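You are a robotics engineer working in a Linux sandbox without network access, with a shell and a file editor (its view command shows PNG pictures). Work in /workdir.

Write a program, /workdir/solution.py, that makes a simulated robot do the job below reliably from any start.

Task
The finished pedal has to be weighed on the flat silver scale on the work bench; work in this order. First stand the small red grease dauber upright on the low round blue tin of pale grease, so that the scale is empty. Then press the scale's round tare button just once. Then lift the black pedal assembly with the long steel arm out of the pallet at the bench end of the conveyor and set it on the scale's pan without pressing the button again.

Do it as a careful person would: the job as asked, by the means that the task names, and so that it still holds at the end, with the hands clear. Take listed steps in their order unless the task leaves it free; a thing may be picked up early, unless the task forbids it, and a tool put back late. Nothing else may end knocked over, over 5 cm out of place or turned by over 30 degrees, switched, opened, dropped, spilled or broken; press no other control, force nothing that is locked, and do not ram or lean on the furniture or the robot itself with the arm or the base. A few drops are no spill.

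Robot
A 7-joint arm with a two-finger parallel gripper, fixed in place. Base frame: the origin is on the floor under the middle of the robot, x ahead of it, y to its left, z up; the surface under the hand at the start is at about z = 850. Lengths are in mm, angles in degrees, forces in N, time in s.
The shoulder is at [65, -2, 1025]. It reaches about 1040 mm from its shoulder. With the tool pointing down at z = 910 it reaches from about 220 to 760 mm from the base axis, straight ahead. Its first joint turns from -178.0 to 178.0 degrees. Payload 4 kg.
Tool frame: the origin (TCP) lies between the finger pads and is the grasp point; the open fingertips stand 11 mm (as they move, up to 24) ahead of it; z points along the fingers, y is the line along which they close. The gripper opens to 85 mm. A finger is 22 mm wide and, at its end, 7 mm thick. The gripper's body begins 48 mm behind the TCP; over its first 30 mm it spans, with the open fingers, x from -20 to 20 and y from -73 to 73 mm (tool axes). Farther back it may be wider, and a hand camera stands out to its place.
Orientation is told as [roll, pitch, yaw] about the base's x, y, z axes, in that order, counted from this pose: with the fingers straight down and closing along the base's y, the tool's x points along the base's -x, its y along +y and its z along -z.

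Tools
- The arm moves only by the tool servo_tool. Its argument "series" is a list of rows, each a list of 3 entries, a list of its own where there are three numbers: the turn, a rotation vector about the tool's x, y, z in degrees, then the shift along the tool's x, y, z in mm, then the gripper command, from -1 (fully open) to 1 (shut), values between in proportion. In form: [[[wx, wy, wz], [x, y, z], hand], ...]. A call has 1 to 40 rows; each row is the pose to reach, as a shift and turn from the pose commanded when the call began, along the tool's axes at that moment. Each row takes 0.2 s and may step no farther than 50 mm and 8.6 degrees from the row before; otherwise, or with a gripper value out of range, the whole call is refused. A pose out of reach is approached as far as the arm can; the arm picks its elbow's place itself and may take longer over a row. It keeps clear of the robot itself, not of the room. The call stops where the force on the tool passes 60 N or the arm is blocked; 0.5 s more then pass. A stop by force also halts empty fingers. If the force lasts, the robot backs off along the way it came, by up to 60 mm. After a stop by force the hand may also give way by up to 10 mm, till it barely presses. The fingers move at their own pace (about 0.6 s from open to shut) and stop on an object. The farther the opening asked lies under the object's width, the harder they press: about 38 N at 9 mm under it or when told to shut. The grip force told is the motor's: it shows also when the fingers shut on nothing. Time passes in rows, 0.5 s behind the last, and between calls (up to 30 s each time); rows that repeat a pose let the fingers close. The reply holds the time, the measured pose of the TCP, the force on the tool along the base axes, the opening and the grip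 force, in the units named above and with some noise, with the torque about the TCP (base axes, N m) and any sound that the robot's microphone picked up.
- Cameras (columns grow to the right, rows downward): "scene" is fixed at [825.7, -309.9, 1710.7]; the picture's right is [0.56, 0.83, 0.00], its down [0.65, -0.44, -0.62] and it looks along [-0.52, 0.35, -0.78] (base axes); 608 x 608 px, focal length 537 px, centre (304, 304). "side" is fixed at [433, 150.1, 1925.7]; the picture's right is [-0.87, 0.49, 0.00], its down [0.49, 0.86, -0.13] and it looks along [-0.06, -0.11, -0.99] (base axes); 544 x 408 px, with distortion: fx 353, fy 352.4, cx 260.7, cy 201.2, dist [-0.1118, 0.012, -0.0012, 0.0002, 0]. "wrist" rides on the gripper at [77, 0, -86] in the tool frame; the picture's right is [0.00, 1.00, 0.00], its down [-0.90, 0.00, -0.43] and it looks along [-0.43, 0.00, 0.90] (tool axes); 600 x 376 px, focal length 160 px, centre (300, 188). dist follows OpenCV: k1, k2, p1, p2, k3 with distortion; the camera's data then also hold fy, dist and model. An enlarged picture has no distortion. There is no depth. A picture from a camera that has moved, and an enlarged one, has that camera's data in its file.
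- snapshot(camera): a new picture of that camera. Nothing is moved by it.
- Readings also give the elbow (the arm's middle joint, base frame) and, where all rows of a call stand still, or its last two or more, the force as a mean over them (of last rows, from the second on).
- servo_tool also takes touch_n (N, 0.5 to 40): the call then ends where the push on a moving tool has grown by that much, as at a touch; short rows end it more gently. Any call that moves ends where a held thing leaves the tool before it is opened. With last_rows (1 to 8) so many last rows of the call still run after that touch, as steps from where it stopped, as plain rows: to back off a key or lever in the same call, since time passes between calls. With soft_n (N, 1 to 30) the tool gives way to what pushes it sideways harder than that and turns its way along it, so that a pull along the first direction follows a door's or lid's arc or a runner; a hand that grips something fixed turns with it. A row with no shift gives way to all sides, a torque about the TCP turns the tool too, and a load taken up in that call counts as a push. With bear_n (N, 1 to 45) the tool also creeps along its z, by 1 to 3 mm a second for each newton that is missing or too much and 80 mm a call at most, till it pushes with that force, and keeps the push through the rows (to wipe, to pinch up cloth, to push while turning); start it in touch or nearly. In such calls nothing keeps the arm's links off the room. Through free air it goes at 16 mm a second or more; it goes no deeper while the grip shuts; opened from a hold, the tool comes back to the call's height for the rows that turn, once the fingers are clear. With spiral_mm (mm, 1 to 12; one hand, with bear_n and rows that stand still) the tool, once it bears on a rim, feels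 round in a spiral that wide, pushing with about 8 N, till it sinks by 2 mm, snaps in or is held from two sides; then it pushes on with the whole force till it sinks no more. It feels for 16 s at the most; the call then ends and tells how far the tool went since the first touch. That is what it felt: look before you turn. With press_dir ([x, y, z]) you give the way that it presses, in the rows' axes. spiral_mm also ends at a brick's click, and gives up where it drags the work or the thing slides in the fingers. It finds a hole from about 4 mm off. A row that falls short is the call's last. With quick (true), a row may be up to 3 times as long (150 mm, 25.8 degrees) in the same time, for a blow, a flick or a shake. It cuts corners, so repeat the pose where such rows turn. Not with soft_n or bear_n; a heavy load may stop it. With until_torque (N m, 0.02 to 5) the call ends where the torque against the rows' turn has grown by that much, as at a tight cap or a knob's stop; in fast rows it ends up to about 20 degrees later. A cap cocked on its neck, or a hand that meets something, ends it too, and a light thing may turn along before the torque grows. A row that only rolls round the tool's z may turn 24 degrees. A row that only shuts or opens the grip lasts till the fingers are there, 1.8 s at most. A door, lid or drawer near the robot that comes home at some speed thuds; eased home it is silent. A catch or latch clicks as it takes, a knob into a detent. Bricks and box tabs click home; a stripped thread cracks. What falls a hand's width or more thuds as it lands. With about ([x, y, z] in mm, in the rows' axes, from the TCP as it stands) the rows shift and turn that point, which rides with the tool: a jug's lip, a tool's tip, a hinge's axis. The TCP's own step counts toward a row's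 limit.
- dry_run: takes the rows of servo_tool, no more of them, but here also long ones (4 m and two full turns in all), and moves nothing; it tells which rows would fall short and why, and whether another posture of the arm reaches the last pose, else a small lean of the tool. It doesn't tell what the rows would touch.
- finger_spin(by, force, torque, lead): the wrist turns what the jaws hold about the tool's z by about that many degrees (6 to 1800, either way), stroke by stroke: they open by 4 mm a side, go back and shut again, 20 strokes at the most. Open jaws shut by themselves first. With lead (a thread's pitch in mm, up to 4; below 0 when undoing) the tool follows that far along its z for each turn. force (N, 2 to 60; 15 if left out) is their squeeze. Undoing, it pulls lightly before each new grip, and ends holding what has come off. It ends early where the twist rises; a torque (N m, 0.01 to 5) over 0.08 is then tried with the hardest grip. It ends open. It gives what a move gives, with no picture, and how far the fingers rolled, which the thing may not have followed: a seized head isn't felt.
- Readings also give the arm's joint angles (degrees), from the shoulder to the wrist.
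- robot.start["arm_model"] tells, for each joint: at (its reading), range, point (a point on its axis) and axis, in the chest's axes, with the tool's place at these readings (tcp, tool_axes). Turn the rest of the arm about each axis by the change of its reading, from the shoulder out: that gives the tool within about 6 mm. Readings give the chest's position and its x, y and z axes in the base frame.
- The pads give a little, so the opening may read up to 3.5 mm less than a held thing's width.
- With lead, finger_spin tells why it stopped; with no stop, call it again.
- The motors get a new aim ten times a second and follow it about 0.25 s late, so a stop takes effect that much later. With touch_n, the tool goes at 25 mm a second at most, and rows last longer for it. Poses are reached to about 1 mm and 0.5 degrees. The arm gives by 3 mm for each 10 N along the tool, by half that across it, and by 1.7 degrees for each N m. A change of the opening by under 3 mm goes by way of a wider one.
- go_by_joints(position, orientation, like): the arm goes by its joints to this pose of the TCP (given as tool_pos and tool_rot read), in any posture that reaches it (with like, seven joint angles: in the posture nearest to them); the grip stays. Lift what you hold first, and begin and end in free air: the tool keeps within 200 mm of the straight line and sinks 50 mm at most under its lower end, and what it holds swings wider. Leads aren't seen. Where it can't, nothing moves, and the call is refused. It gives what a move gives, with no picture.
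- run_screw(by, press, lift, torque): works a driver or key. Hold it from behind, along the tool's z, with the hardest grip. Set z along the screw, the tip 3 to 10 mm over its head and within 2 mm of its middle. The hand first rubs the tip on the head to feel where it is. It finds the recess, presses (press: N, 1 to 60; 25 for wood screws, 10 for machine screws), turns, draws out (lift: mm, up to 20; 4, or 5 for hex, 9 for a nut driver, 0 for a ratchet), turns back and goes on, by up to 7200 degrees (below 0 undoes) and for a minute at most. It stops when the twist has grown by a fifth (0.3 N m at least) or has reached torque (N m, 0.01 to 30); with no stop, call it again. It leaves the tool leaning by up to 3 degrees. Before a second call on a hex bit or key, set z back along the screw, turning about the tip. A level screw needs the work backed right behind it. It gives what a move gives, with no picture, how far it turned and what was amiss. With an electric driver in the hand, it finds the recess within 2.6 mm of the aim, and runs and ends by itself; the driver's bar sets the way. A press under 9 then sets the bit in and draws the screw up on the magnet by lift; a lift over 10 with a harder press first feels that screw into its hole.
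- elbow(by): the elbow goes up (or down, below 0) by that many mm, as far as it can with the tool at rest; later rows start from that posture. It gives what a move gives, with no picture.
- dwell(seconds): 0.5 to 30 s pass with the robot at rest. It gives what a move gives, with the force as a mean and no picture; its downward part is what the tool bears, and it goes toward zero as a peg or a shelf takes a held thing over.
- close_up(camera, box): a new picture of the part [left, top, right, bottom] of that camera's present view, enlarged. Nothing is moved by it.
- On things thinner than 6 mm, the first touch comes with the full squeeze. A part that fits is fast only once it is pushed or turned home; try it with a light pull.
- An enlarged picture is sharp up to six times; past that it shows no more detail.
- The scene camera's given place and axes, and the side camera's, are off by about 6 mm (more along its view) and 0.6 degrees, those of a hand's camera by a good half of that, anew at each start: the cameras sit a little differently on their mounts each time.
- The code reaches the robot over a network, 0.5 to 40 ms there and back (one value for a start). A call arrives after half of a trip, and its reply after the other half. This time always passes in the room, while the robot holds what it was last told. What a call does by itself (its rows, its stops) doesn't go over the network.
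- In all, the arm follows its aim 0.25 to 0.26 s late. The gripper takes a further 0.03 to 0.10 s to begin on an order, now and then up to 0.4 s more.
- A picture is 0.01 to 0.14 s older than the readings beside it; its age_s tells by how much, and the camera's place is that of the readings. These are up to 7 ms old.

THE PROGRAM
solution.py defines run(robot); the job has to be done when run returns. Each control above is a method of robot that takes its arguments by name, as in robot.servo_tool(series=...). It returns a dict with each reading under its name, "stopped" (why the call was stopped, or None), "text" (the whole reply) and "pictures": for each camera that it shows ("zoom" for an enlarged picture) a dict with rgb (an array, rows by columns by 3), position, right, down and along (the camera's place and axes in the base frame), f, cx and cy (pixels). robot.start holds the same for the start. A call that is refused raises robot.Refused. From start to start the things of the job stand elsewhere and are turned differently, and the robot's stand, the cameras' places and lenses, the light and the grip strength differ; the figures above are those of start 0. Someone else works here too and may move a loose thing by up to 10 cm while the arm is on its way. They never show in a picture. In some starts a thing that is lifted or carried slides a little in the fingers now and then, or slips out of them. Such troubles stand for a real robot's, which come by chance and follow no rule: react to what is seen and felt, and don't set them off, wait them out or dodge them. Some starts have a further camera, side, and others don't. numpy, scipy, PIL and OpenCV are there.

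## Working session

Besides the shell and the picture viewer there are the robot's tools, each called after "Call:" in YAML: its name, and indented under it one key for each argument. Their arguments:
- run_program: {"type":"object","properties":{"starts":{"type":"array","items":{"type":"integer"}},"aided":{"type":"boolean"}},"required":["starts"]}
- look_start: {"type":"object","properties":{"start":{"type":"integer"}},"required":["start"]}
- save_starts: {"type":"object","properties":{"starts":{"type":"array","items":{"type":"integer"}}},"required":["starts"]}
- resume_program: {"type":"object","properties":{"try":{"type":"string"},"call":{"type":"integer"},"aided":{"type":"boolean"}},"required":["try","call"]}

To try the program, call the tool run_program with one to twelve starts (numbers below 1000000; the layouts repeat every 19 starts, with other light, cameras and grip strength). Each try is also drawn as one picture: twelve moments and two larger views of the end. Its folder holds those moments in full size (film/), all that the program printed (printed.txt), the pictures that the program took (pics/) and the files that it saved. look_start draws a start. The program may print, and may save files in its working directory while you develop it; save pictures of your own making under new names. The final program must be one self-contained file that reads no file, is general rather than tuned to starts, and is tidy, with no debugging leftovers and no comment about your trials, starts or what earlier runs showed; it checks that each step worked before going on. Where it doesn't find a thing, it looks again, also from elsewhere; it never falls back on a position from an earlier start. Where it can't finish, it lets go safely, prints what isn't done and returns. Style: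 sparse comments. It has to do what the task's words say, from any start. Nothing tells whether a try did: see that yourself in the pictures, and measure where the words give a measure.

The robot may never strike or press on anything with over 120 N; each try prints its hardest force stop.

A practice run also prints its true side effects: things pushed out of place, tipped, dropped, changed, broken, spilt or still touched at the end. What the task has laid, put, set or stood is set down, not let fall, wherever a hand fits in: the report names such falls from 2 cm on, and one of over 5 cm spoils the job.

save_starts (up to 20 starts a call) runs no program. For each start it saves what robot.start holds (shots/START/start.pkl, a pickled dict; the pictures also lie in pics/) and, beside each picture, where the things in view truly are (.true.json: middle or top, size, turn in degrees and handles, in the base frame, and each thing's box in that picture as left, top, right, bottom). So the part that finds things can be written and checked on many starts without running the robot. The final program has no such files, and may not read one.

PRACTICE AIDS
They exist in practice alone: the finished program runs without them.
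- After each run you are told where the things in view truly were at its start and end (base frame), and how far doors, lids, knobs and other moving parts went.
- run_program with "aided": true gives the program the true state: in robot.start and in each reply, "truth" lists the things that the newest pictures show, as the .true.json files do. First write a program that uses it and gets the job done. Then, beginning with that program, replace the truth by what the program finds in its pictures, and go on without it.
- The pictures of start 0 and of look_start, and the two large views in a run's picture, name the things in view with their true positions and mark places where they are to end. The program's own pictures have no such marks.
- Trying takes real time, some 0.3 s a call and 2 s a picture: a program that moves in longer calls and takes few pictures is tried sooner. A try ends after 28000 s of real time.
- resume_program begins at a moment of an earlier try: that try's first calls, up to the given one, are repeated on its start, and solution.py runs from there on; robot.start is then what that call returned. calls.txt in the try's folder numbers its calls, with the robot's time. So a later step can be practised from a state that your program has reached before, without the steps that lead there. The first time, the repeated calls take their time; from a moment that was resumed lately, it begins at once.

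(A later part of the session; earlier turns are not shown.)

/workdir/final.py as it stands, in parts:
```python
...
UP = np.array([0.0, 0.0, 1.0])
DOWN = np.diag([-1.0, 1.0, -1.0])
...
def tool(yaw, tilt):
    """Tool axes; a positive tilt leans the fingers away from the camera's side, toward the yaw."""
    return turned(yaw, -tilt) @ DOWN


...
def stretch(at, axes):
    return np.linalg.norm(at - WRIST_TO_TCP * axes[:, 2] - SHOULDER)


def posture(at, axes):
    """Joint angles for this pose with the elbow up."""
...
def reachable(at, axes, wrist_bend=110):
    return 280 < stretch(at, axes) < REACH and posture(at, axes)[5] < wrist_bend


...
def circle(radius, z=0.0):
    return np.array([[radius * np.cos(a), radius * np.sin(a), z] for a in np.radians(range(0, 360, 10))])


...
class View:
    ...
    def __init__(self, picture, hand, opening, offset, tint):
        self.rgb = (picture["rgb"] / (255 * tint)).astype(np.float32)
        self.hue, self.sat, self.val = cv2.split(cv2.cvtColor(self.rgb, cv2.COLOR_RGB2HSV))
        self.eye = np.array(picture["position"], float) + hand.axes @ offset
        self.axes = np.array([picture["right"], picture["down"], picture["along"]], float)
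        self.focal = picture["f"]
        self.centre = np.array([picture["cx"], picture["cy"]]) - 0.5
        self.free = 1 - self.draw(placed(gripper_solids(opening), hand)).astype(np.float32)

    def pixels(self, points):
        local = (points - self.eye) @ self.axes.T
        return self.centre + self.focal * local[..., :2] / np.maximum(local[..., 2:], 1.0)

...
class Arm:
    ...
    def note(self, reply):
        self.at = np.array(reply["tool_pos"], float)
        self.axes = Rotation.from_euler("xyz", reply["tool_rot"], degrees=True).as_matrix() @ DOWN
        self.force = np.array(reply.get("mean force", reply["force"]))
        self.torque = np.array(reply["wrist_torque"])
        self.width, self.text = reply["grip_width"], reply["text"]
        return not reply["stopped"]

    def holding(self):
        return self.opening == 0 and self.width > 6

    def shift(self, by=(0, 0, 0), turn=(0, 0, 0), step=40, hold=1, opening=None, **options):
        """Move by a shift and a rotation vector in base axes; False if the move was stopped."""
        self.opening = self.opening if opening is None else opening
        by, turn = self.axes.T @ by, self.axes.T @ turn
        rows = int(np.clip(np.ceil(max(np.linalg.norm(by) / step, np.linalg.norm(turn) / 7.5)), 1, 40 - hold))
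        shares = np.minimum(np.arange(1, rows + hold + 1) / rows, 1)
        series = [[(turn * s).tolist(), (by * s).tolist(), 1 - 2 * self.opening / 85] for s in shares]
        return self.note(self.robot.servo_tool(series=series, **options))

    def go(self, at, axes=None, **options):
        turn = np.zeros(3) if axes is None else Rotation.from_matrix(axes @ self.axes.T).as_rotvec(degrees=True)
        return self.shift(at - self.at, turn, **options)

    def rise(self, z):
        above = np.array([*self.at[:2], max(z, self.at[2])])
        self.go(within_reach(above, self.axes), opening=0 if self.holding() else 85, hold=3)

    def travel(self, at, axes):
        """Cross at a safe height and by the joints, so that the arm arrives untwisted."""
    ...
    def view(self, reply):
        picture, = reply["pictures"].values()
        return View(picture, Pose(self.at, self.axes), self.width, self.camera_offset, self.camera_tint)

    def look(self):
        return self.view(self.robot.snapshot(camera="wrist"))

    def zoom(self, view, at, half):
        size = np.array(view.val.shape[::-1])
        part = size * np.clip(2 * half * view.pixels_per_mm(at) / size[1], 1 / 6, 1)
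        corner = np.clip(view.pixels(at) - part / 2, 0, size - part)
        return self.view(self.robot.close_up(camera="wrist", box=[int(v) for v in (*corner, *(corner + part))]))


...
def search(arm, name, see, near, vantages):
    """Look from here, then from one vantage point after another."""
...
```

Call:
run_program:
  starts: [34,28,5,1,13,9]
  aided: true

```text
start 34: the program ran to its end; ended at 94 s after 74 calls; force stops 0; side effects: none; picture: runs/045_start34/film.png
truly, at the start (base frame, mm): grease dauber middle [496.0, 574.0, 903.0], turned 34.0 degrees; grease tin middle [292.0, 715.0, 862.0], turned 17.0 degrees; parts scale tare button middle [445.0, 619.0, 869.0], slid to -0.0 (shut 0.0, open 2.0); pedal assembly middle [625.0, -148.0, 955.0], turned 180.0 degrees; parts scale pan top [500.0, 515.0, 868.0], turned 180.0 degrees; line direction switch middle [-25.0, 500.0, 947.0], turned to -40.0 degrees (shut -40.0, open 40.0); ram switch middle [-120.0, 500.0, 947.0], turned to -40.0 degrees (shut -40.0, open 40.0); far belt button middle [-25.0, 585.0, 943.0], slid to -0.0 (shut 0.0, open 4.0); parts bin middle [130.0, 490.0, 885.0], turned 180.0 degrees; cap screw middle [119.0, 471.0, 859.0], turned 98.0 degrees; near belt button middle [-120.0, 585.0, 943.0], slid to -0.0 (shut 0.0, open 4.0); cap screw middle [132.0, 514.0, 859.0], turned 112.0 degrees; cap screw middle [96.0, 533.0, 859.0], turned 4.0 degrees; cap screw middle [165.0, 491.0, 859.0], turned -12.0 degrees; cap screw middle [143.0, 529.0, 859.0], turned -70.0 degrees; cap screw middle [148.0, 553.0, 859.0], turned -82.0 degrees
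truly, at the end (base frame, mm): grease dauber middle [295.0, 715.0, 909.0], turned 53.0 degrees; grease tin middle [292.0, 715.0, 862.0], turned 17.0 degrees; parts scale tare button middle [445.0, 619.0, 869.0], slid to -0.0 (shut 0.0, open 2.0); pedal assembly middle [498.0, 494.0, 926.0], turned -179.0 degrees; parts scale pan top [500.0, 515.0, 868.0], turned 180.0 degrees; pedal arm middle [443.0, 626.0, 963.0], turned to -0.0 degrees (shut 0.0, open 13.0); parts scale middle [500.0, 533.0, 859.0], turned 180.0 degrees; cap screw middle [165.0, 491.0, 859.0], turned -12.0 degrees; cap screw middle [148.0, 553.0, 859.0], turned -82.0 degrees; cap screw middle [143.0, 529.0, 859.0], turned -70.0 degrees; pivot bush middle [166.0, 678.0, 864.0], turned 139.0 degrees; parts bin middle [130.0, 490.0, 885.0], turned 180.0 degrees; cap screw middle [132.0, 514.0, 859.0], turned 112.0 degrees
truly, parts that move: parts scale tare button slides from 0 (shut) to 2 (open) mm: -0 at the start, -0 to 1.5 on the way, -0 at the end; line direction switch turns from -40 (shut) to 40 (open) degrees: -40 at the start, -40 to -40 on the way, -40 at the end; ram switch turns from -40 (shut) to 40 (open) degrees: -40 at the start, -40 to -40 on the way, -40 at the end; far belt button slides from 0 (shut) to 4 (open) mm: -0 at the start, -0 to -0 on the way, -0 at the end; near belt button slides from 0 (shut) to 4 (open) mm: -0 at the start, -0 to -0 on the way, -0 at the end; line start button slides from 0 (shut) to 4 (open) mm: -0 at the start, -0 to -0 on the way, -0 at the end; pedal arm turns from 0 (shut) to 13 (open) degrees: -0 at the start, -0 to -0 on the way, -0 at the end

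start 28: the program ran to its end; ended at 93 s after 75 calls; force stops 0; side effects: none; picture: runs/045_start28/film.png
truly, at the start (base frame, mm): grease dauber middle [443.0, 435.0, 903.0], turned 17.0 degrees; grease tin middle [235.0, 675.0, 862.0], turned -144.0 degrees; parts scale tare button middle [395.0, 577.0, 869.0], slid to -0.0 (shut 0.0, open 2.0); pedal assembly middle [575.0, -148.0, 955.0], turned 180.0 degrees; parts scale pan top [450.0, 473.0, 868.0], turned 180.0 degrees; line direction switch middle [-75.0, 500.0, 947.0], turned to -40.0 degrees (shut -40.0, open 40.0); parts bin middle [80.0, 490.0, 885.0], turned 180.0 degrees; cap screw middle [69.0, 471.0, 859.0], turned 98.0 degrees; cap screw middle [115.0, 491.0, 859.0], turned -12.0 degrees; cap screw middle [82.0, 514.0, 859.0], turned 112.0 degrees; cap screw middle [93.0, 529.0, 859.0], turned -70.0 degrees; cap screw middle [46.0, 533.0, 859.0], turned 4.0 degrees; far belt button middle [-75.0, 585.0, 943.0], slid to -0.0 (shut 0.0, open 4.0); cap screw middle [98.0, 553.0, 859.0], turned -82.0 degrees; ram switch middle [-170.0, 500.0, 947.0], turned to -40.0 degrees (shut -40.0, open 40.0); near belt button middle [-170.0, 585.0, 943.0], slid to -0.0 (shut 0.0, open 4.0)
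truly, at the end (base frame, mm): grease dauber middle [231.0, 673.0, 909.0], turned 38.0 degrees; grease tin middle [235.0, 675.0, 862.0], turned -144.0 degrees; parts scale tare button middle [395.0, 577.0, 869.0], slid to -0.0 (shut 0.0, open 2.0); pedal assembly middle [452.0, 450.0, 926.0], turned -179.0 degrees; parts scale pan top [450.0, 473.0, 868.0], turned 180.0 degrees; pedal arm middle [398.0, 582.0, 963.0], turned to -0.0 degrees (shut 0.0, open 13.0); parts scale middle [450.0, 491.0, 859.0], turned 180.0 degrees; cap screw middle [115.0, 491.0, 859.0], turned -12.0 degrees; cap screw middle [98.0, 553.0, 859.0], turned -82.0 degrees; cap screw middle [93.0, 529.0, 859.0], turned -70.0 degrees; parts bin middle [80.0, 490.0, 885.0], turned 180.0 degrees; cap screw middle [82.0, 514.0, 859.0], turned 112.0 degrees; pivot bush middle [116.0, 678.0, 864.0], turned 139.0 degrees
truly, parts that move: parts scale tare button slides from 0 (shut) to 2 (open) mm: -0 at the start, -0 to 1.4 on the way, -0 at the end; line direction switch turns from -40 (shut) to 40 (open) degrees: -40 at the start, -40 to -40 on the way, -40 at the end; far belt button slides from 0 (shut) to 4 (open) mm: -0 at the start, -0 to -0 on the way, -0 at the end; ram switch turns from -40 (shut) to 40 (open) degrees: -40 at the start, -40 to -40 on the way, -40 at the end; near belt button slides from 0 (shut) to 4 (open) mm: -0 at the start, -0 to -0 on the way, -0 at the end; pedal arm turns from 0 (shut) to 13 (open) degrees: -0 at the start, -0 to -0 on the way, -0 at the end

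start 5: the program ran to its end; ended at 100 s after 81 calls; force stops 0; side effects: none; picture: runs/045_start5/film.png
truly, at the start (base frame, mm): grease dauber middle [449.0, 460.0, 903.0], turned 21.0 degrees; grease tin middle [321.0, 285.0, 862.0], turned 141.0 degrees; parts scale tare button middle [445.0, 593.0, 869.0], slid to -0.0 (shut 0.0, open 2.0); pedal assembly middle [625.0, -198.0, 955.0], turned 180.0 degrees; parts scale pan top [500.0, 489.0, 868.0], turned 180.0 degrees; black block middle [557.0, -3.0, 918.0], turned 180.0 degrees; pedal arm middle [572.0, -66.0, 992.0], turned to -0.0 degrees (shut 0.0, open 13.0)
truly, at the end (base frame, mm): grease dauber middle [325.0, 282.0, 909.0], turned 18.0 degrees; grease tin middle [321.0, 285.0, 862.0], turned 141.0 degrees; parts scale tare button middle [445.0, 593.0, 869.0], slid to -0.0 (shut 0.0, open 2.0); pedal assembly middle [503.0, 467.0, 926.0], turned -180.0 degrees; parts scale pan top [500.0, 489.0, 868.0], turned 180.0 degrees; pedal arm middle [450.0, 599.0, 963.0], turned to -0.0 degrees (shut 0.0, open 13.0); parts scale middle [500.0, 507.0, 859.0], turned 180.0 degrees; cap screw middle [165.0, 441.0, 859.0], turned -12.0 degrees; cap screw middle [148.0, 503.0, 859.0], turned -82.0 degrees; pivot bush middle [166.0, 628.0, 864.0], turned 139.0 degrees; cap screw middle [143.0, 479.0, 859.0], turned -70.0 degrees; parts bin middle [130.0, 440.0, 885.0], turned 180.0 degrees; cap screw middle [132.0, 464.0, 859.0], turned 112.0 degrees; parts bin middle [130.0, 640.0, 885.0], turned 180.0 degrees
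truly, parts that move: parts scale tare button slides from 0 (shut) to 2 (open) mm: -0 at the start, -0 to 1.5 on the way, -0 at the end; pedal arm turns from 0 (shut) to 13 (open) degrees: -0 at the start, -0 to -0 on the way, -0 at the end; line direction switch turns from -40 (shut) to 40 (open) degrees: -40 at the start, -40 to -40 on the way, -40 at the end

start 1: the program ran to its end; ended at 140 s after 108 calls; force stops 0; side effects: none; picture: runs/045_start1/film.png
truly, at the start (base frame, mm): grease dauber middle [439.0, 442.0, 903.0], turned 171.0 degrees; grease tin middle [183.0, 316.0, 862.0], turned 9.0 degrees; parts scale tare button middle [345.0, 546.0, 869.0], slid to -0.0 (shut 0.0, open 2.0); pedal assembly middle [525.0, -198.0, 955.0], turned 180.0 degrees; parts scale pan top [400.0, 442.0, 868.0], turned 180.0 degrees; pedal arm middle [472.0, -66.0, 992.0], turned to -0.0 degrees (shut 0.0, open 13.0); black block middle [457.0, -3.0, 918.0], turned 180.0 degrees; fixture pallet middle [535.0, -100.0, 921.0], turned 180.0 degrees
truly, at the end (base frame, mm): grease dauber middle [181.0, 315.0, 909.0], turned -162.0 degrees; grease tin middle [183.0, 316.0, 862.0], turned 9.0 degrees; parts scale tare button middle [345.0, 546.0, 869.0], slid to -0.0 (shut 0.0, open 2.0); pedal assembly middle [401.0, 423.0, 926.0], turned -179.0 degrees; parts scale pan top [400.0, 442.0, 868.0], turned 180.0 degrees; pedal arm middle [347.0, 555.0, 963.0], turned to -0.0 degrees (shut 0.0, open 13.0); parts scale middle [400.0, 460.0, 859.0], turned 180.0 degrees; cap screw middle [65.0, 441.0, 859.0], turned -12.0 degrees; cap screw middle [48.0, 503.0, 859.0], turned -82.0 degrees; cap screw middle [43.0, 479.0, 859.0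], turned -70.0 degrees; parts bin middle [30.0, 440.0, 885.0], turned 180.0 degrees; pivot bush middle [66.0, 628.0, 864.0], turned 139.0 degrees; cap screw middle [32.0, 464.0, 859.0], turned 112.0 degrees
truly, parts that move: parts scale tare button slides from 0 (shut) to 2 (open) mm: -0 at the start, -0 to 1.6 on the way, -0 at the end; pedal arm turns from 0 (shut) to 13 (open) degrees: -0 at the start, -0 to -0 on the way, -0 at the end; line direction switch turns from -40 (shut) to 40 (open) degrees: -40 at the start, -40 to -40 on the way, -40 at the end

start 13: the program ran to its end; ended at 87 s after 74 calls; force stops 0; side effects: none; picture: runs/045_start13/film.png
truly, at the start (base frame, mm): grease dauber middle [398.0, 438.0, 903.0], turned -35.0 degrees; grease tin middle [225.0, 331.0, 862.0], turned -172.0 degrees; parts scale tare button middle [364.0, 516.0, 869.0], slid to -0.0 (shut 0.0, open 2.0); pedal assembly middle [575.0, -148.0, 955.0], turned 180.0 degrees; parts scale pan top [419.0, 412.0, 868.0], turned 180.0 degrees; parts bin middle [80.0, 490.0, 885.0], turned 180.0 degrees; cap screw middle [115.0, 491.0, 859.0], turned -12.0 degrees; cap screw middle [69.0, 471.0, 859.0], turned 98.0 degrees; cap screw middle [82.0, 514.0, 859.0], turned 112.0 degrees; line direction switch middle [-75.0, 500.0, 947.0], turned to -40.0 degrees (shut -40.0, open 40.0); cap screw middle [93.0, 529.0, 859.0], turned -70.0 degrees; cap screw middle [98.0, 553.0, 859.0], turned -82.0 degrees; cap screw middle [46.0, 533.0, 859.0], turned 4.0 degrees; parts scale middle [419.0, 430.0, 859.0], turned 180.0 degrees
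truly, at the end (base frame, mm): grease dauber middle [224.0, 332.0, 909.0], turned -17.0 degrees; grease tin middle [225.0, 331.0, 862.0], turned -172.0 degrees; parts scale tare button middle [364.0, 516.0, 869.0], slid to -0.0 (shut 0.0, open 2.0); pedal assembly middle [417.0, 390.0, 926.0], turned -179.0 degrees; parts scale pan top [419.0, 412.0, 868.0], turned 180.0 degrees; pedal arm middle [362.0, 521.0, 963.0], turned to -0.0 degrees (shut 0.0, open 13.0); parts scale middle [419.0, 430.0, 859.0], turned 180.0 degrees; parts bin middle [80.0, 490.0, 885.0], turned 180.0 degrees; cap screw middle [82.0, 514.0, 859.0], turned 112.0 degrees; cap screw middle [69.0, 471.0, 859.0], turned 98.0 degrees; black block middle [507.0, 47.0, 918.0], turned 180.0 degrees
truly, parts that move: parts scale tare button slides from 0 (shut) to 2 (open) mm: -0 at the start, -0 to 1.6 on the way, -0 at the end; line direction switch turns from -40 (shut) to 40 (open) degrees: -40 at the start, -40 to -40 on the way, -40 at the end; ram switch turns from -40 (shut) to 40 (open) degrees: -40 at the start, -40 to -40 on the way, -40 at the end; pedal arm turns from 0 (shut) to 13 (open) degrees: -0 at the start, -0 to -0 on the way, -0 at the end

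start 9: the program ran to its end; ended at 97 s after 83 calls; force stops 0; side effects: none; picture: runs/045_start9/film.png
truly, at the start (base frame, mm): grease dauber middle [443.0, 435.0, 903.0], turned 17.0 degrees; grease tin middle [235.0, 675.0, 862.0], turned -144.0 degrees; parts scale tare button middle [395.0, 577.0, 869.0], slid to -0.0 (shut 0.0, open 2.0); pedal assembly middle [575.0, -148.0, 955.0], turned 180.0 degrees; parts scale pan top [450.0, 473.0, 868.0], turned 180.0 degrees; pedal arm middle [522.0, -16.0, 992.0], turned to -0.0 degrees (shut 0.0, open 13.0); black block middle [507.0, 47.0, 918.0], turned 180.0 degrees; fixture pallet middle [585.0, -50.0, 921.0], turned 180.0 degrees
truly, at the end (base frame, mm): grease dauber middle [233.0, 674.0, 909.0], turned 57.0 degrees; grease tin middle [235.0, 675.0, 862.0], turned -144.0 degrees; parts scale tare button middle [395.0, 577.0, 869.0], slid to -0.0 (shut 0.0, open 2.0); pedal assembly middle [452.0, 454.0, 926.0], turned -179.0 degrees; parts scale pan top [450.0, 473.0, 868.0], turned 180.0 degrees; pedal arm middle [396.0, 585.0, 963.0], turned to -0.0 degrees (shut 0.0, open 13.0); parts scale middle [450.0, 491.0, 859.0], turned 180.0 degrees; cap screw middle [98.0, 553.0, 859.0], turned -82.0 degrees; cap screw middle [93.0, 529.0, 859.0], turned -70.0 degrees; parts bin middle [80.0, 490.0, 885.0], turned 180.0 degrees; cap screw middle [82.0, 514.0, 859.0], turned 112.0 degrees
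truly, parts that move: parts scale tare button slides from 0 (shut) to 2 (open) mm: -0 at the start, -0 to 1.4 on the way, -0 at the end; pedal arm turns from 0 (shut) to 13 (open) degrees: -0 at the start, -0 to -0 on the way, -0 at the end
```

```bash
cd /workdir && python rs.py 045 | cut -c1-520; grep -h "^grasp" runs/045_*/log.txt | grep -c stopped
```

```text
== runs/045_start1 
CAL [ 1.   0.1 -4.4] t1.0(-2,-2) d0.98(-1,-1) d0.98(-0,-0) d0.98(-0,0) t0.82(-1,-0) t0.93(0,0) d0.94(-1,0) s0.53(-0,-2) s0.97(-1,-1) p0.8(1,-4) p0.85(2,-2) S0 S0 
  !!lift_pedal<carry_to_pan 74.2 [ 518.1 -153.9 1139.6] [-0.4  0.1  0.5] [0.0, -0.03, -0.02] 0.0 ['stopped in row 4: the held thing left the tool; '] J[-32, 33, -1, 49, -22, 
 
  !!let_go<weigh_pedal 77.2 [ 517.5 -153.8 1187.8] [-0.3 -0.7 -0.2] [-0.02, -0.02, -0.02] 16.6 ['out of reach, approached as far as the arm can: '] J[-42, 38, -33, 36, -5, 11
 p0.84(0,-3) p0.83(2,-4) [slide draw_off_ t=97.7 [6, -43, -32] tilt 4] [slide draw_off_ t=114.4 [6, -42, -37] tilt 2] S6 S6 S6 f0.32 [slide carry_to_ t=129.3 [6, -42, -48] tilt 3] p0.79(2,1) f0.62 draws 13
== runs/045_start13 
CAL [ 7.3 -1.7  4. ] t1.0(1,0) d0.98(1,1) d0.98(1,0) d0.98(1,-0) t0.82(2,0) t0.91(1,0) d0.95(1,-0) s0.87(-0,-0) s0.82(-0,-0) p0.81(2,1) p0.77(2,0) S0 S3 S3 f0.42 [slide carry_to_ t=76.7 [8, -46, -50] tilt 1] p0.76(2,2) f0.95 draws 4
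== runs/045_start28 
CAL [-1.3 -1.5 -5.4] t0.99(-2,-2) d0.98(0,-1) d0.98(-0,-1) d0.98(0,-1) t0.85(1,0) t0.92(1,0) d0.89(2,1) s0.77(-1,-4) s0.85(-1,-2) p0.84(1,1) p0.88(0,-0) S0 S0 S0 f0.48 [slide carry_to_ t=81.6 [8, -47, -56] tilt 1] p0.81(1,2) f0.57 draws 5
== runs/045_start34 
CAL [ 4.6 -4.2 -4.8] t1.0(1,0) d0.98(1,-1) d0.98(0,-0) d0.98(0,-0) t0.87(1,0) t0.93(1,0) d0.93(-0,0) s1.05(-1,-1) s0.62(-2,-2) p0.87(1,-2) p0.89(2,-2) S0 S0 S0 f0.24 [slide carry_to_ t=81.9 [7, -45, -41] tilt 0] p0.79(0,1) f0.53 draws 4
== runs/045_start5 
CAL [ 3.8 -1.9 -4.6] t1.0(2,-3) d0.97(0,-1) d0.98(0,-1) d0.98(0,-0) t0.83(1,-1) t0.93(0,-1) d0.91(-0,0) s0.18(NONE) s0.8(-1,-2) s0.77(-1,-1) p0.83(2,0) p0.82(1,-1) S1 S1 S1 f0.26 p0.8(0,2) f0.66 draws 5
== runs/045_start9 
CAL [ 2.1 -1.7 -1.5] t1.0(-1,0) d0.99(1,-0) d0.98(-0,-0) d(NONE) d0.98(-1,-0) d0.98(-0,-0) d0.98(-1,-0) t0.84(0,0) t0.91(0,1) d0.91(0,0) s0.9(-2,-3) s0.93(-1,-1) p0.87(3,-2) p0.87(2,-2) S0 S0 S0 f0.52 [slide carry_to_ t=86.9 [8, -46, -52] tilt 2] p0.79(0,1) f0.69 draws 4
0
```

```bash
cd /workdir && cat > exp8.py <<'E'

def run(robot):
    arm = Arm(robot); ims = []
    P = np.array([575., -148, 897])
    for at, yaw, tilt in ((P + [-120, 60, 130], 180, -50), (P + [-60, 150, 150], 130, -40)):
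        axes = tool(yaw, tilt)
        arm.travel(at, axes); print(arm.at, arm.text[-200:])
        v = arm.look(); z = arm.zoom(v, P + [-7, 55, 65], 75)
        im = np.ascontiguousarray((255 * np.clip(z.rgb, 0, 1) ** 0.55).astype(np.uint8))
        for y in (20, 40, 60, 80, 100):
            for h in (40, 60, 80, 100):
                u = z.pixels(P + [-13, y, h]).astype(int); cv2.circle(im, tuple(u), 2, (255, 0, 0), -1)
                if y == 100: cv2.putText(im, str(h), tuple(u - [30, 0]), 0, 0.45, (255, 0, 0))
            cv2.putText(im, str(y), tuple(u), 0, 0.45, (0, 150, 0))
        ims.append(cv2.resize(im, (640, 400)))
    arm.travel(np.array([560., -100, 1250]), tool(-34, 0))
    for o in (0, 12):
        arm.shift(opening=o, hold=5)
        r = robot.snapshot(camera='scene')['pictures']['scene']
        l = np.array([r['right'], r['down'], r['along']]) @ (arm.at + 25 * UP - r['position']); u = l[:2] / l[2] * r['f'] + [r['cx'], r['cy']]
        im = robot.close_up(camera='scene', box=[int(u[0] - 64), int(u[1] - 64), int(u[0] + 64), int(u[1] + 64)])['pictures']['zoom']['rgb']
        ims.append(cv2.resize((255 * (im / 255) ** 0.6).astype(np.uint8), (640, 640)))
    cv2.imwrite('side_views.png', np.vstack([np.hstack(ims[:2]), np.hstack(ims[2:])])[..., ::-1])
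E
cat final.py exp8.py > solution.py; python - <<'E'
exec(open('/workdir/final.py').read())
P = np.array([575., -148, 897])
for at, yaw, tilt in ((P + [-120, 60, 130], 180, -50), (P + [-60, 150, 150], 130, -40),(P + [-120, 60, 130], 0, 50),(P + [-60, 150, 150], -50, 30)):
    a=tool(yaw,tilt); print(a[:,2].round(2), (at+a@[77,0,-86]-P).round(), (a@[-.43,0,.9]).round(2), reachable(at,a), np.round(posture(at,a)), stretch(at,a))
E
```

```text
[ 0.77 -0.   -0.64] [-136.   60.  244.] [ 0.41 -0.   -0.91] False [-29.  -6.   0. 140. -89.  22. 109.] 270.30681181977934
[ 0.41 -0.49 -0.77] [-58. 147. 265.] [ 0.16 -0.19 -0.97] True [ 25.  12.   0. 107.  46.  59. -99.] 445.10167655371845
[ 0.77  0.   -0.64] [-235.   60.  126.] [ 0.97  0.   -0.25] False [-29.  -6.   0. 140. -89.  22. -71.] 270.30681181977934
[ 0.32 -0.38 -0.87] [-131.  234.  186.] [ 0.53 -0.63 -0.56] True [ 19.  12.   0. 101.  33.  60.  96.] 474.58965614103636
```

```bash
cd /workdir && sed -i 's/((P + \[-120, 60, 130\], 180, -50), (P + \[-60, 150, 150\], 130, -40))/((P + [-55, 70, 140], -10, 35), (P + [-45, 110, 150], -40, 35))/; s/; print(arm.at, arm.text\[-200:\])/; print(arm.at)/' exp8.py && cat final.py exp8.py > solution.py
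```

```text
(no output)
```

Call:
run_program:
  starts: [25]
  aided: true

```text
start 25: the program ran to its end; ended at 25 s after 19 calls; force stops 0; side effects: none; picture: runs/046_start25/film.png
truly, at the start (base frame, mm): grease dauber middle [560.0, 490.0, 903.0], turned -26.0 degrees; grease tin middle [321.0, 481.0, 862.0], turned -88.0 degrees; parts scale tare button middle [520.0, 516.0, 869.0], slid to -0.0 (shut 0.0, open 2.0); pedal assembly middle [575.0, -148.0, 955.0], turned 180.0 degrees; parts scale pan top [575.0, 412.0, 868.0], turned 180.0 degrees; pedal arm middle [522.0, -16.0, 992.0], turned to -0.0 degrees (shut 0.0, open 13.0); black block middle [507.0, 47.0, 918.0], turned 180.0 degrees; fixture pallet middle [585.0, -50.0, 921.0], turned 180.0 degrees
truly, at the end (base frame, mm): grease dauber middle [560.0, 490.0, 903.0], turned -26.0 degrees; grease tin middle [321.0, 481.0, 862.0], turned -88.0 degrees; parts scale tare button middle [520.0, 516.0, 869.0], slid to -0.0 (shut 0.0, open 2.0); pedal assembly middle [575.0, -148.0, 955.0], turned 180.0 degrees; parts scale pan top [575.0, 412.0, 868.0], turned 180.0 degrees; pedal arm middle [522.0, -16.0, 992.0], turned to -0.0 degrees (shut 0.0, open 13.0); black block middle [507.0, 47.0, 918.0], turned 180.0 degrees; fixture pallet middle [585.0, -50.0, 921.0], turned 180.0 degrees
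truly, parts that move: parts scale tare button slides from 0 (shut) to 2 (open) mm: -0 at the start, -0 to -0 on the way, -0 at the end; pedal arm turns from 0 (shut) to 13 (open) degrees: -0 at the start, -0 to -0 on the way, -0 at the end
[ 519.6  -77.1 1037.3]
[ 529.4  -38.6 1047.3]
```

View /workdir/runs/046_start25/side_views.png

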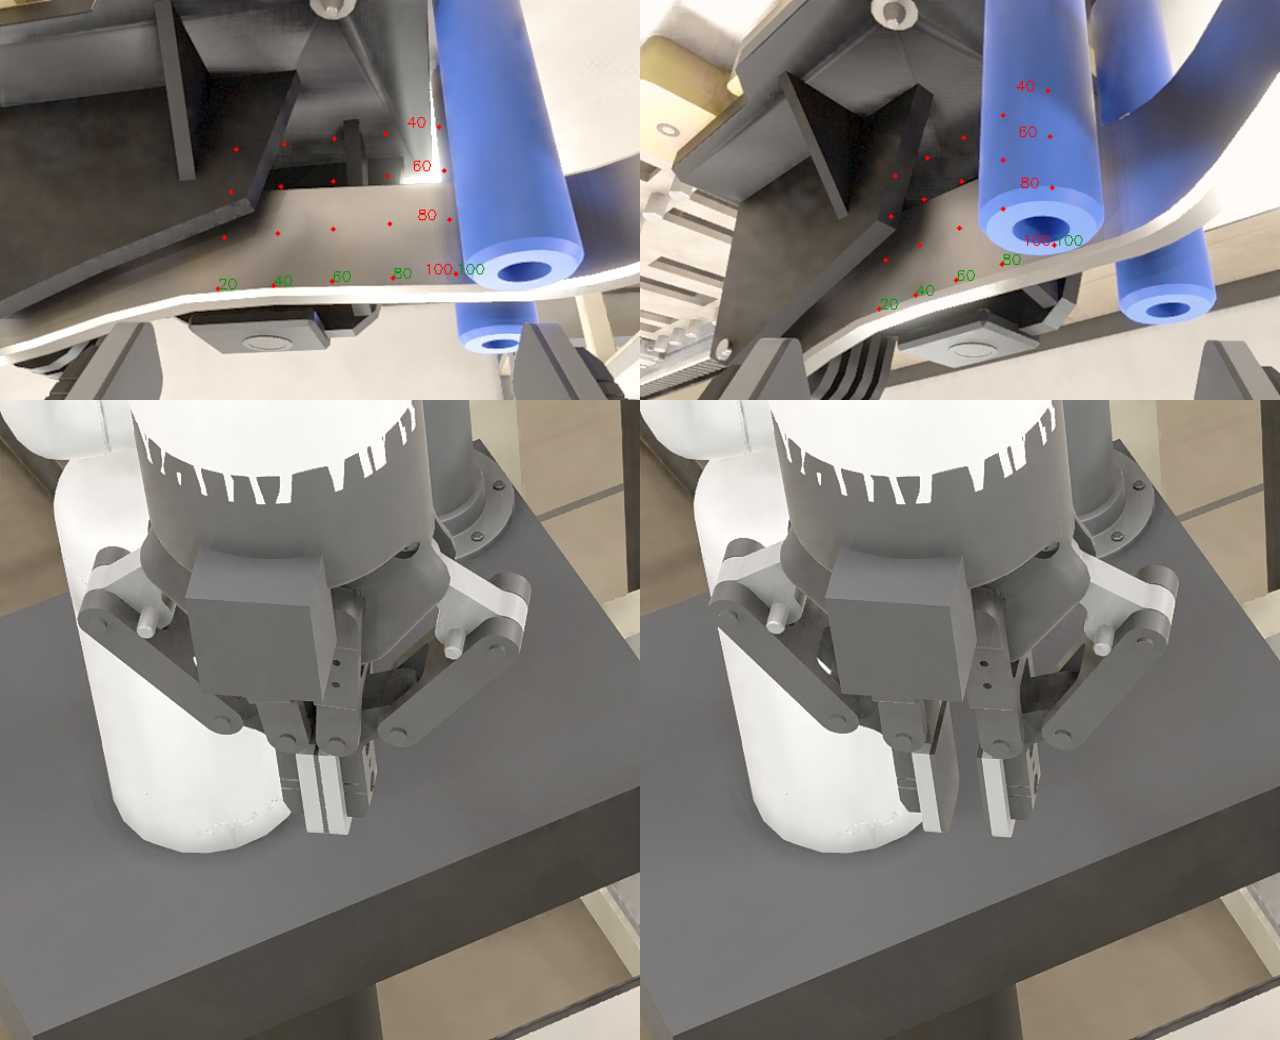

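```bash
cd /workdir && for s in 28 13 9 34 1; do echo "-- $s"; grep "^lift\|^<gen\|^carry_to_pan\|^let_go<weigh" runs/045_start$s/log.txt | tail -9 | head -7 | python -c "
import sys,re
for l in sys.stdin:
    g=re.findall(r'\[(.*?)\]',l); r=re.search(r'REL \[(.*?)\] (\S+)',l)
    print(l.split()[1],[round(float(x)) for x in g[0].split()], g[2], r and r[1].split()[2], end=' | ')
print()"; done
```

```text
-- 28
71.4 [568, -104, 1062] -0.09, -0.16, 0.03 -36.4 | 72.9 [567, -101, 1140] -0.13, -0.17, -0.03 -36.5 | 77.3 [474, 353, 1142] -0.09, -0.14, -0.02 -48.1 | 80.0 [445, 498, 1066] -0.08, -0.19, 0.01 -52.7 | 81.6 [445, 497, 1000] -0.1, -0.18, 0.03 -55.6 | 84.3 [446, 497, 982] 0.02, -0.04, -0.07 -56.4 | 85.7 [446, 497, 982] -0.05, -0.05, 0.01 -56.5 | 
-- 13
67.0 [567, -102, 1059] -0.1, -0.18, -0.03 -39.1 | 68.6 [568, -104, 1143] -0.13, -0.18, -0.03 -38.9 | 72.4 [456, 293, 1140] -0.09, -0.18, -0.05 -49.9 | 75.0 [411, 438, 1067] -0.13, -0.17, -0.02 -50. | 76.7 [411, 437, 997] -0.09, -0.17, 0.01 -50.1 | 79.7 [409, 435, 977] -0.03, -0.03, 0.02 -50.6 | 81.0 [409, 435, 977] -0.08, -0.01, 0.07 -50.6 | 
-- 9
76.2 [568, -104, 1060] -0.14, -0.18, 0.02 -35.8 | 77.6 [568, -104, 1141] -0.17, -0.14, -0.01 -35.1 | 82.6 [476, 351, 1139] -0.14, -0.22, 0.0 -47.1 | 85.3 [443, 499, 1065] -0.11, -0.2, -0.02 -52.7 | 86.9 [444, 499, 997] -0.07, -0.11, 0.01 -52.2 | 89.6 [444, 498, 981] -0.01, -0.05, 0.0 -54.4 | 91.1 [443, 498, 981] -0.02, -0.08, -0.02 -55.1 | 
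-- 34
70.7 [617, -103, 1060] -0.12, -0.18, 0.04 -35.5 | 72.4 [577, -105, 1140] -0.15, -0.18, 0.0 -35.8 | 77.6 [514, 391, 1140] -0.08, -0.19, -0.02 -40.8 | 80.2 [492, 542, 1068] -0.15, -0.15, 0.01 -41. | 81.9 [490, 540, 996] -0.17, -0.14, 0.02 -41. | 85.8 [490, 539, 967] 0.0, -0.01, -0.01 -40.7 | 87.2 [490, 539, 967] -0.07, 0.04, -0.1 -40.7 | 
-- 1
118.3 [522, -154, 1064] -0.17, -0.18, 0.0 -36.5 | 120.5 [520, -153, 1145] -0.15, -0.18, 0.01 -35.9 | 125.1 [424, 324, 1141] -0.13, -0.19, 0.07 -41.8 | 127.8 [391, 464, 1073] -0.14, -0.17, -0.04 -48.2 | 129.3 [394, 469, 1002] -0.19, -0.2, -0.03 -47.7 | 132.5 [394, 469, 979] 0.05, -0.29, 0.04 -48.1 | 133.8 [393, 468, 979] 0.03, -0.37, 0.0 -48.6 | 
```

```bash
cd /workdir && python - <<'E'
s=open('final.py').read()
def rep(a,b):
    global s
    assert s.count(a)==1,a
    s=s.replace(a,b)
rep("step=40, hold=1, opening=None, **options):","step=40, hold=1, opening=None, eased=False, **options):")
rep("""        rows = int(np.clip(np.ceil(max(np.linalg.norm(by) / step, np.linalg.norm(turn) / 7.5)), 1, 40 - hold))
        shares = np.minimum(np.arange(1, rows + hold + 1) / rows, 1)
""","""        rows = max(np.linalg.norm(by) / step, np.linalg.norm(turn) / 7.5) * (np.pi / 2 if eased else 1)
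        rows = int(np.clip(np.ceil(rows), 1, 40 - hold))
        shares = np.minimum(np.arange(1, rows + hold + 1) / rows, 1)
        shares = np.sin(np.pi / 2 * shares) ** 2 if eased else shares
""")
rep("""    def rise(self, z):""","""    def glide(self, at, axes):
        \"\"\"Carry a heavy load with a gentle start and stop; False if it doesn't arrive in the fingers.\"\"\"
        step = np.clip(1.8 * np.sqrt(np.linalg.norm(at - self.at)), 1, 40)
        return self.go(at, axes, step=step, eased=True) and self.holding()

    def rise(self, z):""")
open('final.py','w').write(s)
E
grep -n " 84.3 s" runs/045_start28/calls.txt; cat > exp9.py <<'E'

def run(robot):
    arm = Arm(robot); arm.opening = 0; axes = arm.axes; arm.look()
    def Z():
        r = robot.dwell(seconds=0.5)
        return arm.at[2] - [t for t in r['truth'] if t['name'] == 'pedal assembly'][0]['centre'][2]
    way = [np.array(p, float) for p in ([567, -101, 1140], [474, 353, 1142], [445, 498, 1066], [445, 497, 1000])]
    for k in range(8):
        arm.shift(opening=16, hold=2); arm.go(np.array([*arm.at[:2], 961]), axes, step=4, touch_n=10); arm.shift(opening=0, hold=5)
        z = [Z()]
        for p in way[::-1]:
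            arm.glide(p, axes); z.append(Z())
        for p in way[1:]:
            arm.glide(p, axes) if k % 2 else arm.go(p, axes, step=28)
            z.append(Z())
        d = np.round(np.diff(z)).astype(int)
        print('back', d[:4], 'eased' if k % 2 else 'abrupt', d[4:], flush=True)
        if not arm.holding(): return
        arm.shift(-60 * UP, step=2.5, touch_n=10)
E
cat final.py exp9.py > solution.py
```

```text
68:68 84.3 s servo_tool
```

Call:
resume_program:
  try: "045_start28"
  call: 68
  aided: true

```text
start 28: the program ran to its end; ended at 414 s after 153 calls; force stops 0; side effects: pedal arm is still touched; picture: runs/047_start28/film.png
truly, at the start (base frame, mm): grease dauber middle [443.0, 435.0, 903.0], turned 17.0 degrees; grease tin middle [235.0, 675.0, 862.0], turned -144.0 degrees; parts scale tare button middle [395.0, 577.0, 869.0], slid to -0.0 (shut 0.0, open 2.0); pedal assembly middle [575.0, -148.0, 955.0], turned 180.0 degrees; parts scale pan top [450.0, 473.0, 868.0], turned 180.0 degrees; line direction switch middle [-75.0, 500.0, 947.0], turned to -40.0 degrees (shut -40.0, open 40.0); parts bin middle [80.0, 490.0, 885.0], turned 180.0 degrees; cap screw middle [69.0, 471.0, 859.0], turned 98.0 degrees; cap screw middle [115.0, 491.0, 859.0], turned -12.0 degrees; cap screw middle [82.0, 514.0, 859.0], turned 112.0 degrees; cap screw middle [93.0, 529.0, 859.0], turned -70.0 degrees; cap screw middle [46.0, 533.0, 859.0], turned 4.0 degrees; far belt button middle [-75.0, 585.0, 943.0], slid to -0.0 (shut 0.0, open 4.0); cap screw middle [98.0, 553.0, 859.0], turned -82.0 degrees; ram switch middle [-170.0, 500.0, 947.0], turned to -40.0 degrees (shut -40.0, open 40.0); near belt button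 middle [-170.0, 585.0, 943.0], slid to -0.0 (shut 0.0, open 4.0)
truly, at the end (base frame, mm): grease dauber middle [231.0, 674.0, 909.0], turned 36.0 degrees; grease tin middle [235.0, 675.0, 862.0], turned -144.0 degrees; parts scale tare button middle [395.0, 577.0, 869.0], slid to -0.0 (shut 0.0, open 2.0); pedal assembly middle [451.0, 441.0, 926.0], turned -180.0 degrees; parts scale pan top [450.0, 473.0, 868.0], turned 180.0 degrees; pedal arm middle [398.0, 572.0, 963.0], turned to -0.0 degrees (shut 0.0, open 13.0); parts scale middle [450.0, 491.0, 859.0], turned 180.0 degrees; cap screw middle [115.0, 491.0, 859.0], turned -12.0 degrees; cap screw middle [98.0, 553.0, 859.0], turned -82.0 degrees; cap screw middle [93.0, 529.0, 859.0], turned -70.0 degrees; parts bin middle [80.0, 490.0, 885.0], turned 180.0 degrees; cap screw middle [82.0, 514.0, 859.0], turned 112.0 degrees; pivot bush middle [116.0, 678.0, 864.0], turned 139.0 degrees; cap screw middle [69.0, 471.0, 859.0], turned 98.0 degrees; cap screw middle [46.0, 533.0, 859.0], turned 4.0 degrees; parts bin middle [80.0, 690.0, 885.0], turned 180.0 degrees
truly, parts that move: parts scale tare button slides from 0 (shut) to 2 (open) mm: -0 at the start, -0 to 1.4 on the way, -0 at the end; line direction switch turns from -40 (shut) to 40 (open) degrees: -40 at the start, -40 to -40 on the way, -40 at the end; far belt button slides from 0 (shut) to 4 (open) mm: -0 at the start, -0 to -0 on the way, -0 at the end; ram switch turns from -40 (shut) to 40 (open) degrees: -40 at the start, -40 to -40 on the way, -40 at the end; near belt button slides from 0 (shut) to 4 (open) mm: -0 at the start, -0 to -0 on the way, -0 at the end; pedal arm turns from 0 (shut) to 13 (open) degrees: -0 at the start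, -0 to -0 on the way, -0 at the end
back [0 0 0 1] abrupt [ 5 -1  0]
back [0 0 1 0] eased [ 0  0 -1]
back [ 1  0 -1  8] abrupt [ 6  1 -1]
back [ 1  2 -1  0] eased [5 0 0]
back [ 0 -1  1  0] abrupt [7 0 1]
back [ 0  1 -1  9] eased [0 0 0]
back [ 1 -1  0  1] abrupt [8 0 1]
back [0 0 0 0] eased [7 0 0]
```

```bash
cd /workdir && cat > exp9.py <<'E'

def run(robot):
    arm = Arm(robot); arm.opening = 0; axes = arm.axes; arm.look()
    def Z():
        r = robot.dwell(seconds=0.5)
        return arm.at[2] - [t for t in r['truth'] if t['name'] == 'pedal assembly'][0]['centre'][2]
    way = [np.array(p, float) for p in ([567, -101, 1140], [474, 353, 1142], [445, 498, 1066], [445, 497, 1000])]
    def reset():
        arm.shift(opening=16, hold=2); arm.go(np.array([*arm.at[:2], 961]), axes, step=4, touch_n=10); arm.shift(opening=0, hold=5)
        for p in way[:0:-1]: arm.glide(p, axes)
    def joints(p):
        o = Rotation.from_matrix(axes @ DOWN).as_euler("xyz", degrees=True)
        arm.note(robot.go_by_joints(position=p.tolist(), orientation=o.tolist(), like=[float(a) for a in posture(p, axes)]))
    V = dict(slow_eased=lambda p: arm.go(p, axes, step=19, eased=True), fast_eased=lambda p: arm.go(p, axes, step=48, eased=True),
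             slow=lambda p: arm.go(p, axes, step=13), joints=joints)
    out = {n: [] for n in V}
    reset()
    for k in range(4):
        for n, move in V.items():
            z0, t0 = Z(), robot.dwell(seconds=0.5)['t']; move(way[0]); z1 = Z()
            (move if z1 < 48 else lambda p: arm.glide(p, axes))(way[1]); z2 = Z()
            out[n] += [round(z1 - z0), round(z2 - z1)]
            if not arm.holding(): print(n, 'lost', out); return
            if z2 > 39:
                for p in way[2:]: arm.glide(p, axes)
                arm.shift(-60 * UP, step=2.5, touch_n=10); reset()
    print(out)
E
cat final.py exp9.py > solution.py
```

```text
(no output)
```

Call:
resume_program:
  try: "045_start28"
  call: 68
  aided: true

```text
start 28: the program ran to its end; ended at 197 s after 43 calls; force stops 0; side effects: pedal was dropped, not set down; pedal assembly was let fall 11 cm into its place; picture: runs/048_start28/film.png
truly, at the start (base frame, mm): grease dauber middle [443.0, 435.0, 903.0], turned 17.0 degrees; grease tin middle [235.0, 675.0, 862.0], turned -144.0 degrees; parts scale tare button middle [395.0, 577.0, 869.0], slid to -0.0 (shut 0.0, open 2.0); pedal assembly middle [575.0, -148.0, 955.0], turned 180.0 degrees; parts scale pan top [450.0, 473.0, 868.0], turned 180.0 degrees; line direction switch middle [-75.0, 500.0, 947.0], turned to -40.0 degrees (shut -40.0, open 40.0); parts bin middle [80.0, 490.0, 885.0], turned 180.0 degrees; cap screw middle [69.0, 471.0, 859.0], turned 98.0 degrees; cap screw middle [115.0, 491.0, 859.0], turned -12.0 degrees; cap screw middle [82.0, 514.0, 859.0], turned 112.0 degrees; cap screw middle [93.0, 529.0, 859.0], turned -70.0 degrees; cap screw middle [46.0, 533.0, 859.0],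 turned 4.0 degrees; far belt button middle [-75.0, 585.0, 943.0], slid to -0.0 (shut 0.0, open 4.0); cap screw middle [98.0, 553.0, 859.0], turned -82.0 degrees; ram switch middle [-170.0, 500.0, 947.0], turned to -40.0 degrees (shut -40.0, open 40.0); near belt button middle [-170.0, 585.0, 943.0], slid to -0.0 (shut 0.0, open 4.0)
truly, at the end (base frame, mm): grease dauber middle [231.0, 674.0, 909.0], turned 36.0 degrees; grease tin middle [235.0, 675.0, 862.0], turned -144.0 degrees; parts scale tare button middle [398.0, 577.0, 869.0], slid to -0.0 (shut 0.0, open 2.0); pedal assembly middle [485.0, 407.0, 926.0], turned -174.0 degrees; parts scale pan top [452.0, 472.0, 868.0], turned 180.0 degrees; pedal arm middle [419.0, 533.0, 963.0], turned to -0.0 degrees (shut 0.0, open 13.0); parts scale middle [452.0, 490.0, 859.0], turned 180.0 degrees; black block middle [507.0, 47.0, 918.0], turned 180.0 degrees
truly, parts that move: parts scale tare button slides from 0 (shut) to 2 (open) mm: -0 at the start, -0 to -0 on the way, -0 at the end; line direction switch turns from -40 (shut) to 40 (open) degrees: -40 at the start, -40 to -40 on the way, -40 at the end; far belt button slides from 0 (shut) to 4 (open) mm: -0 at the start, -0 to -0 on the way, -0 at the end; ram switch turns from -40 (shut) to 40 (open) degrees: -40 at the start, -40 to -40 on the way, -40 at the end; near belt button slides from 0 (shut) to 4 (open) mm: -0 at the start, -0 to -0 on the way, -0 at the end; pedal arm turns from 0 (shut) to 13 (open) degrees: -0 at the start, -0 to -0 on the way, -0 at the end
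slow lost {'slow_eased': [0, 6], 'fast_eased': [6, 0], 'slow': [4, 6], 'joints': []}
```

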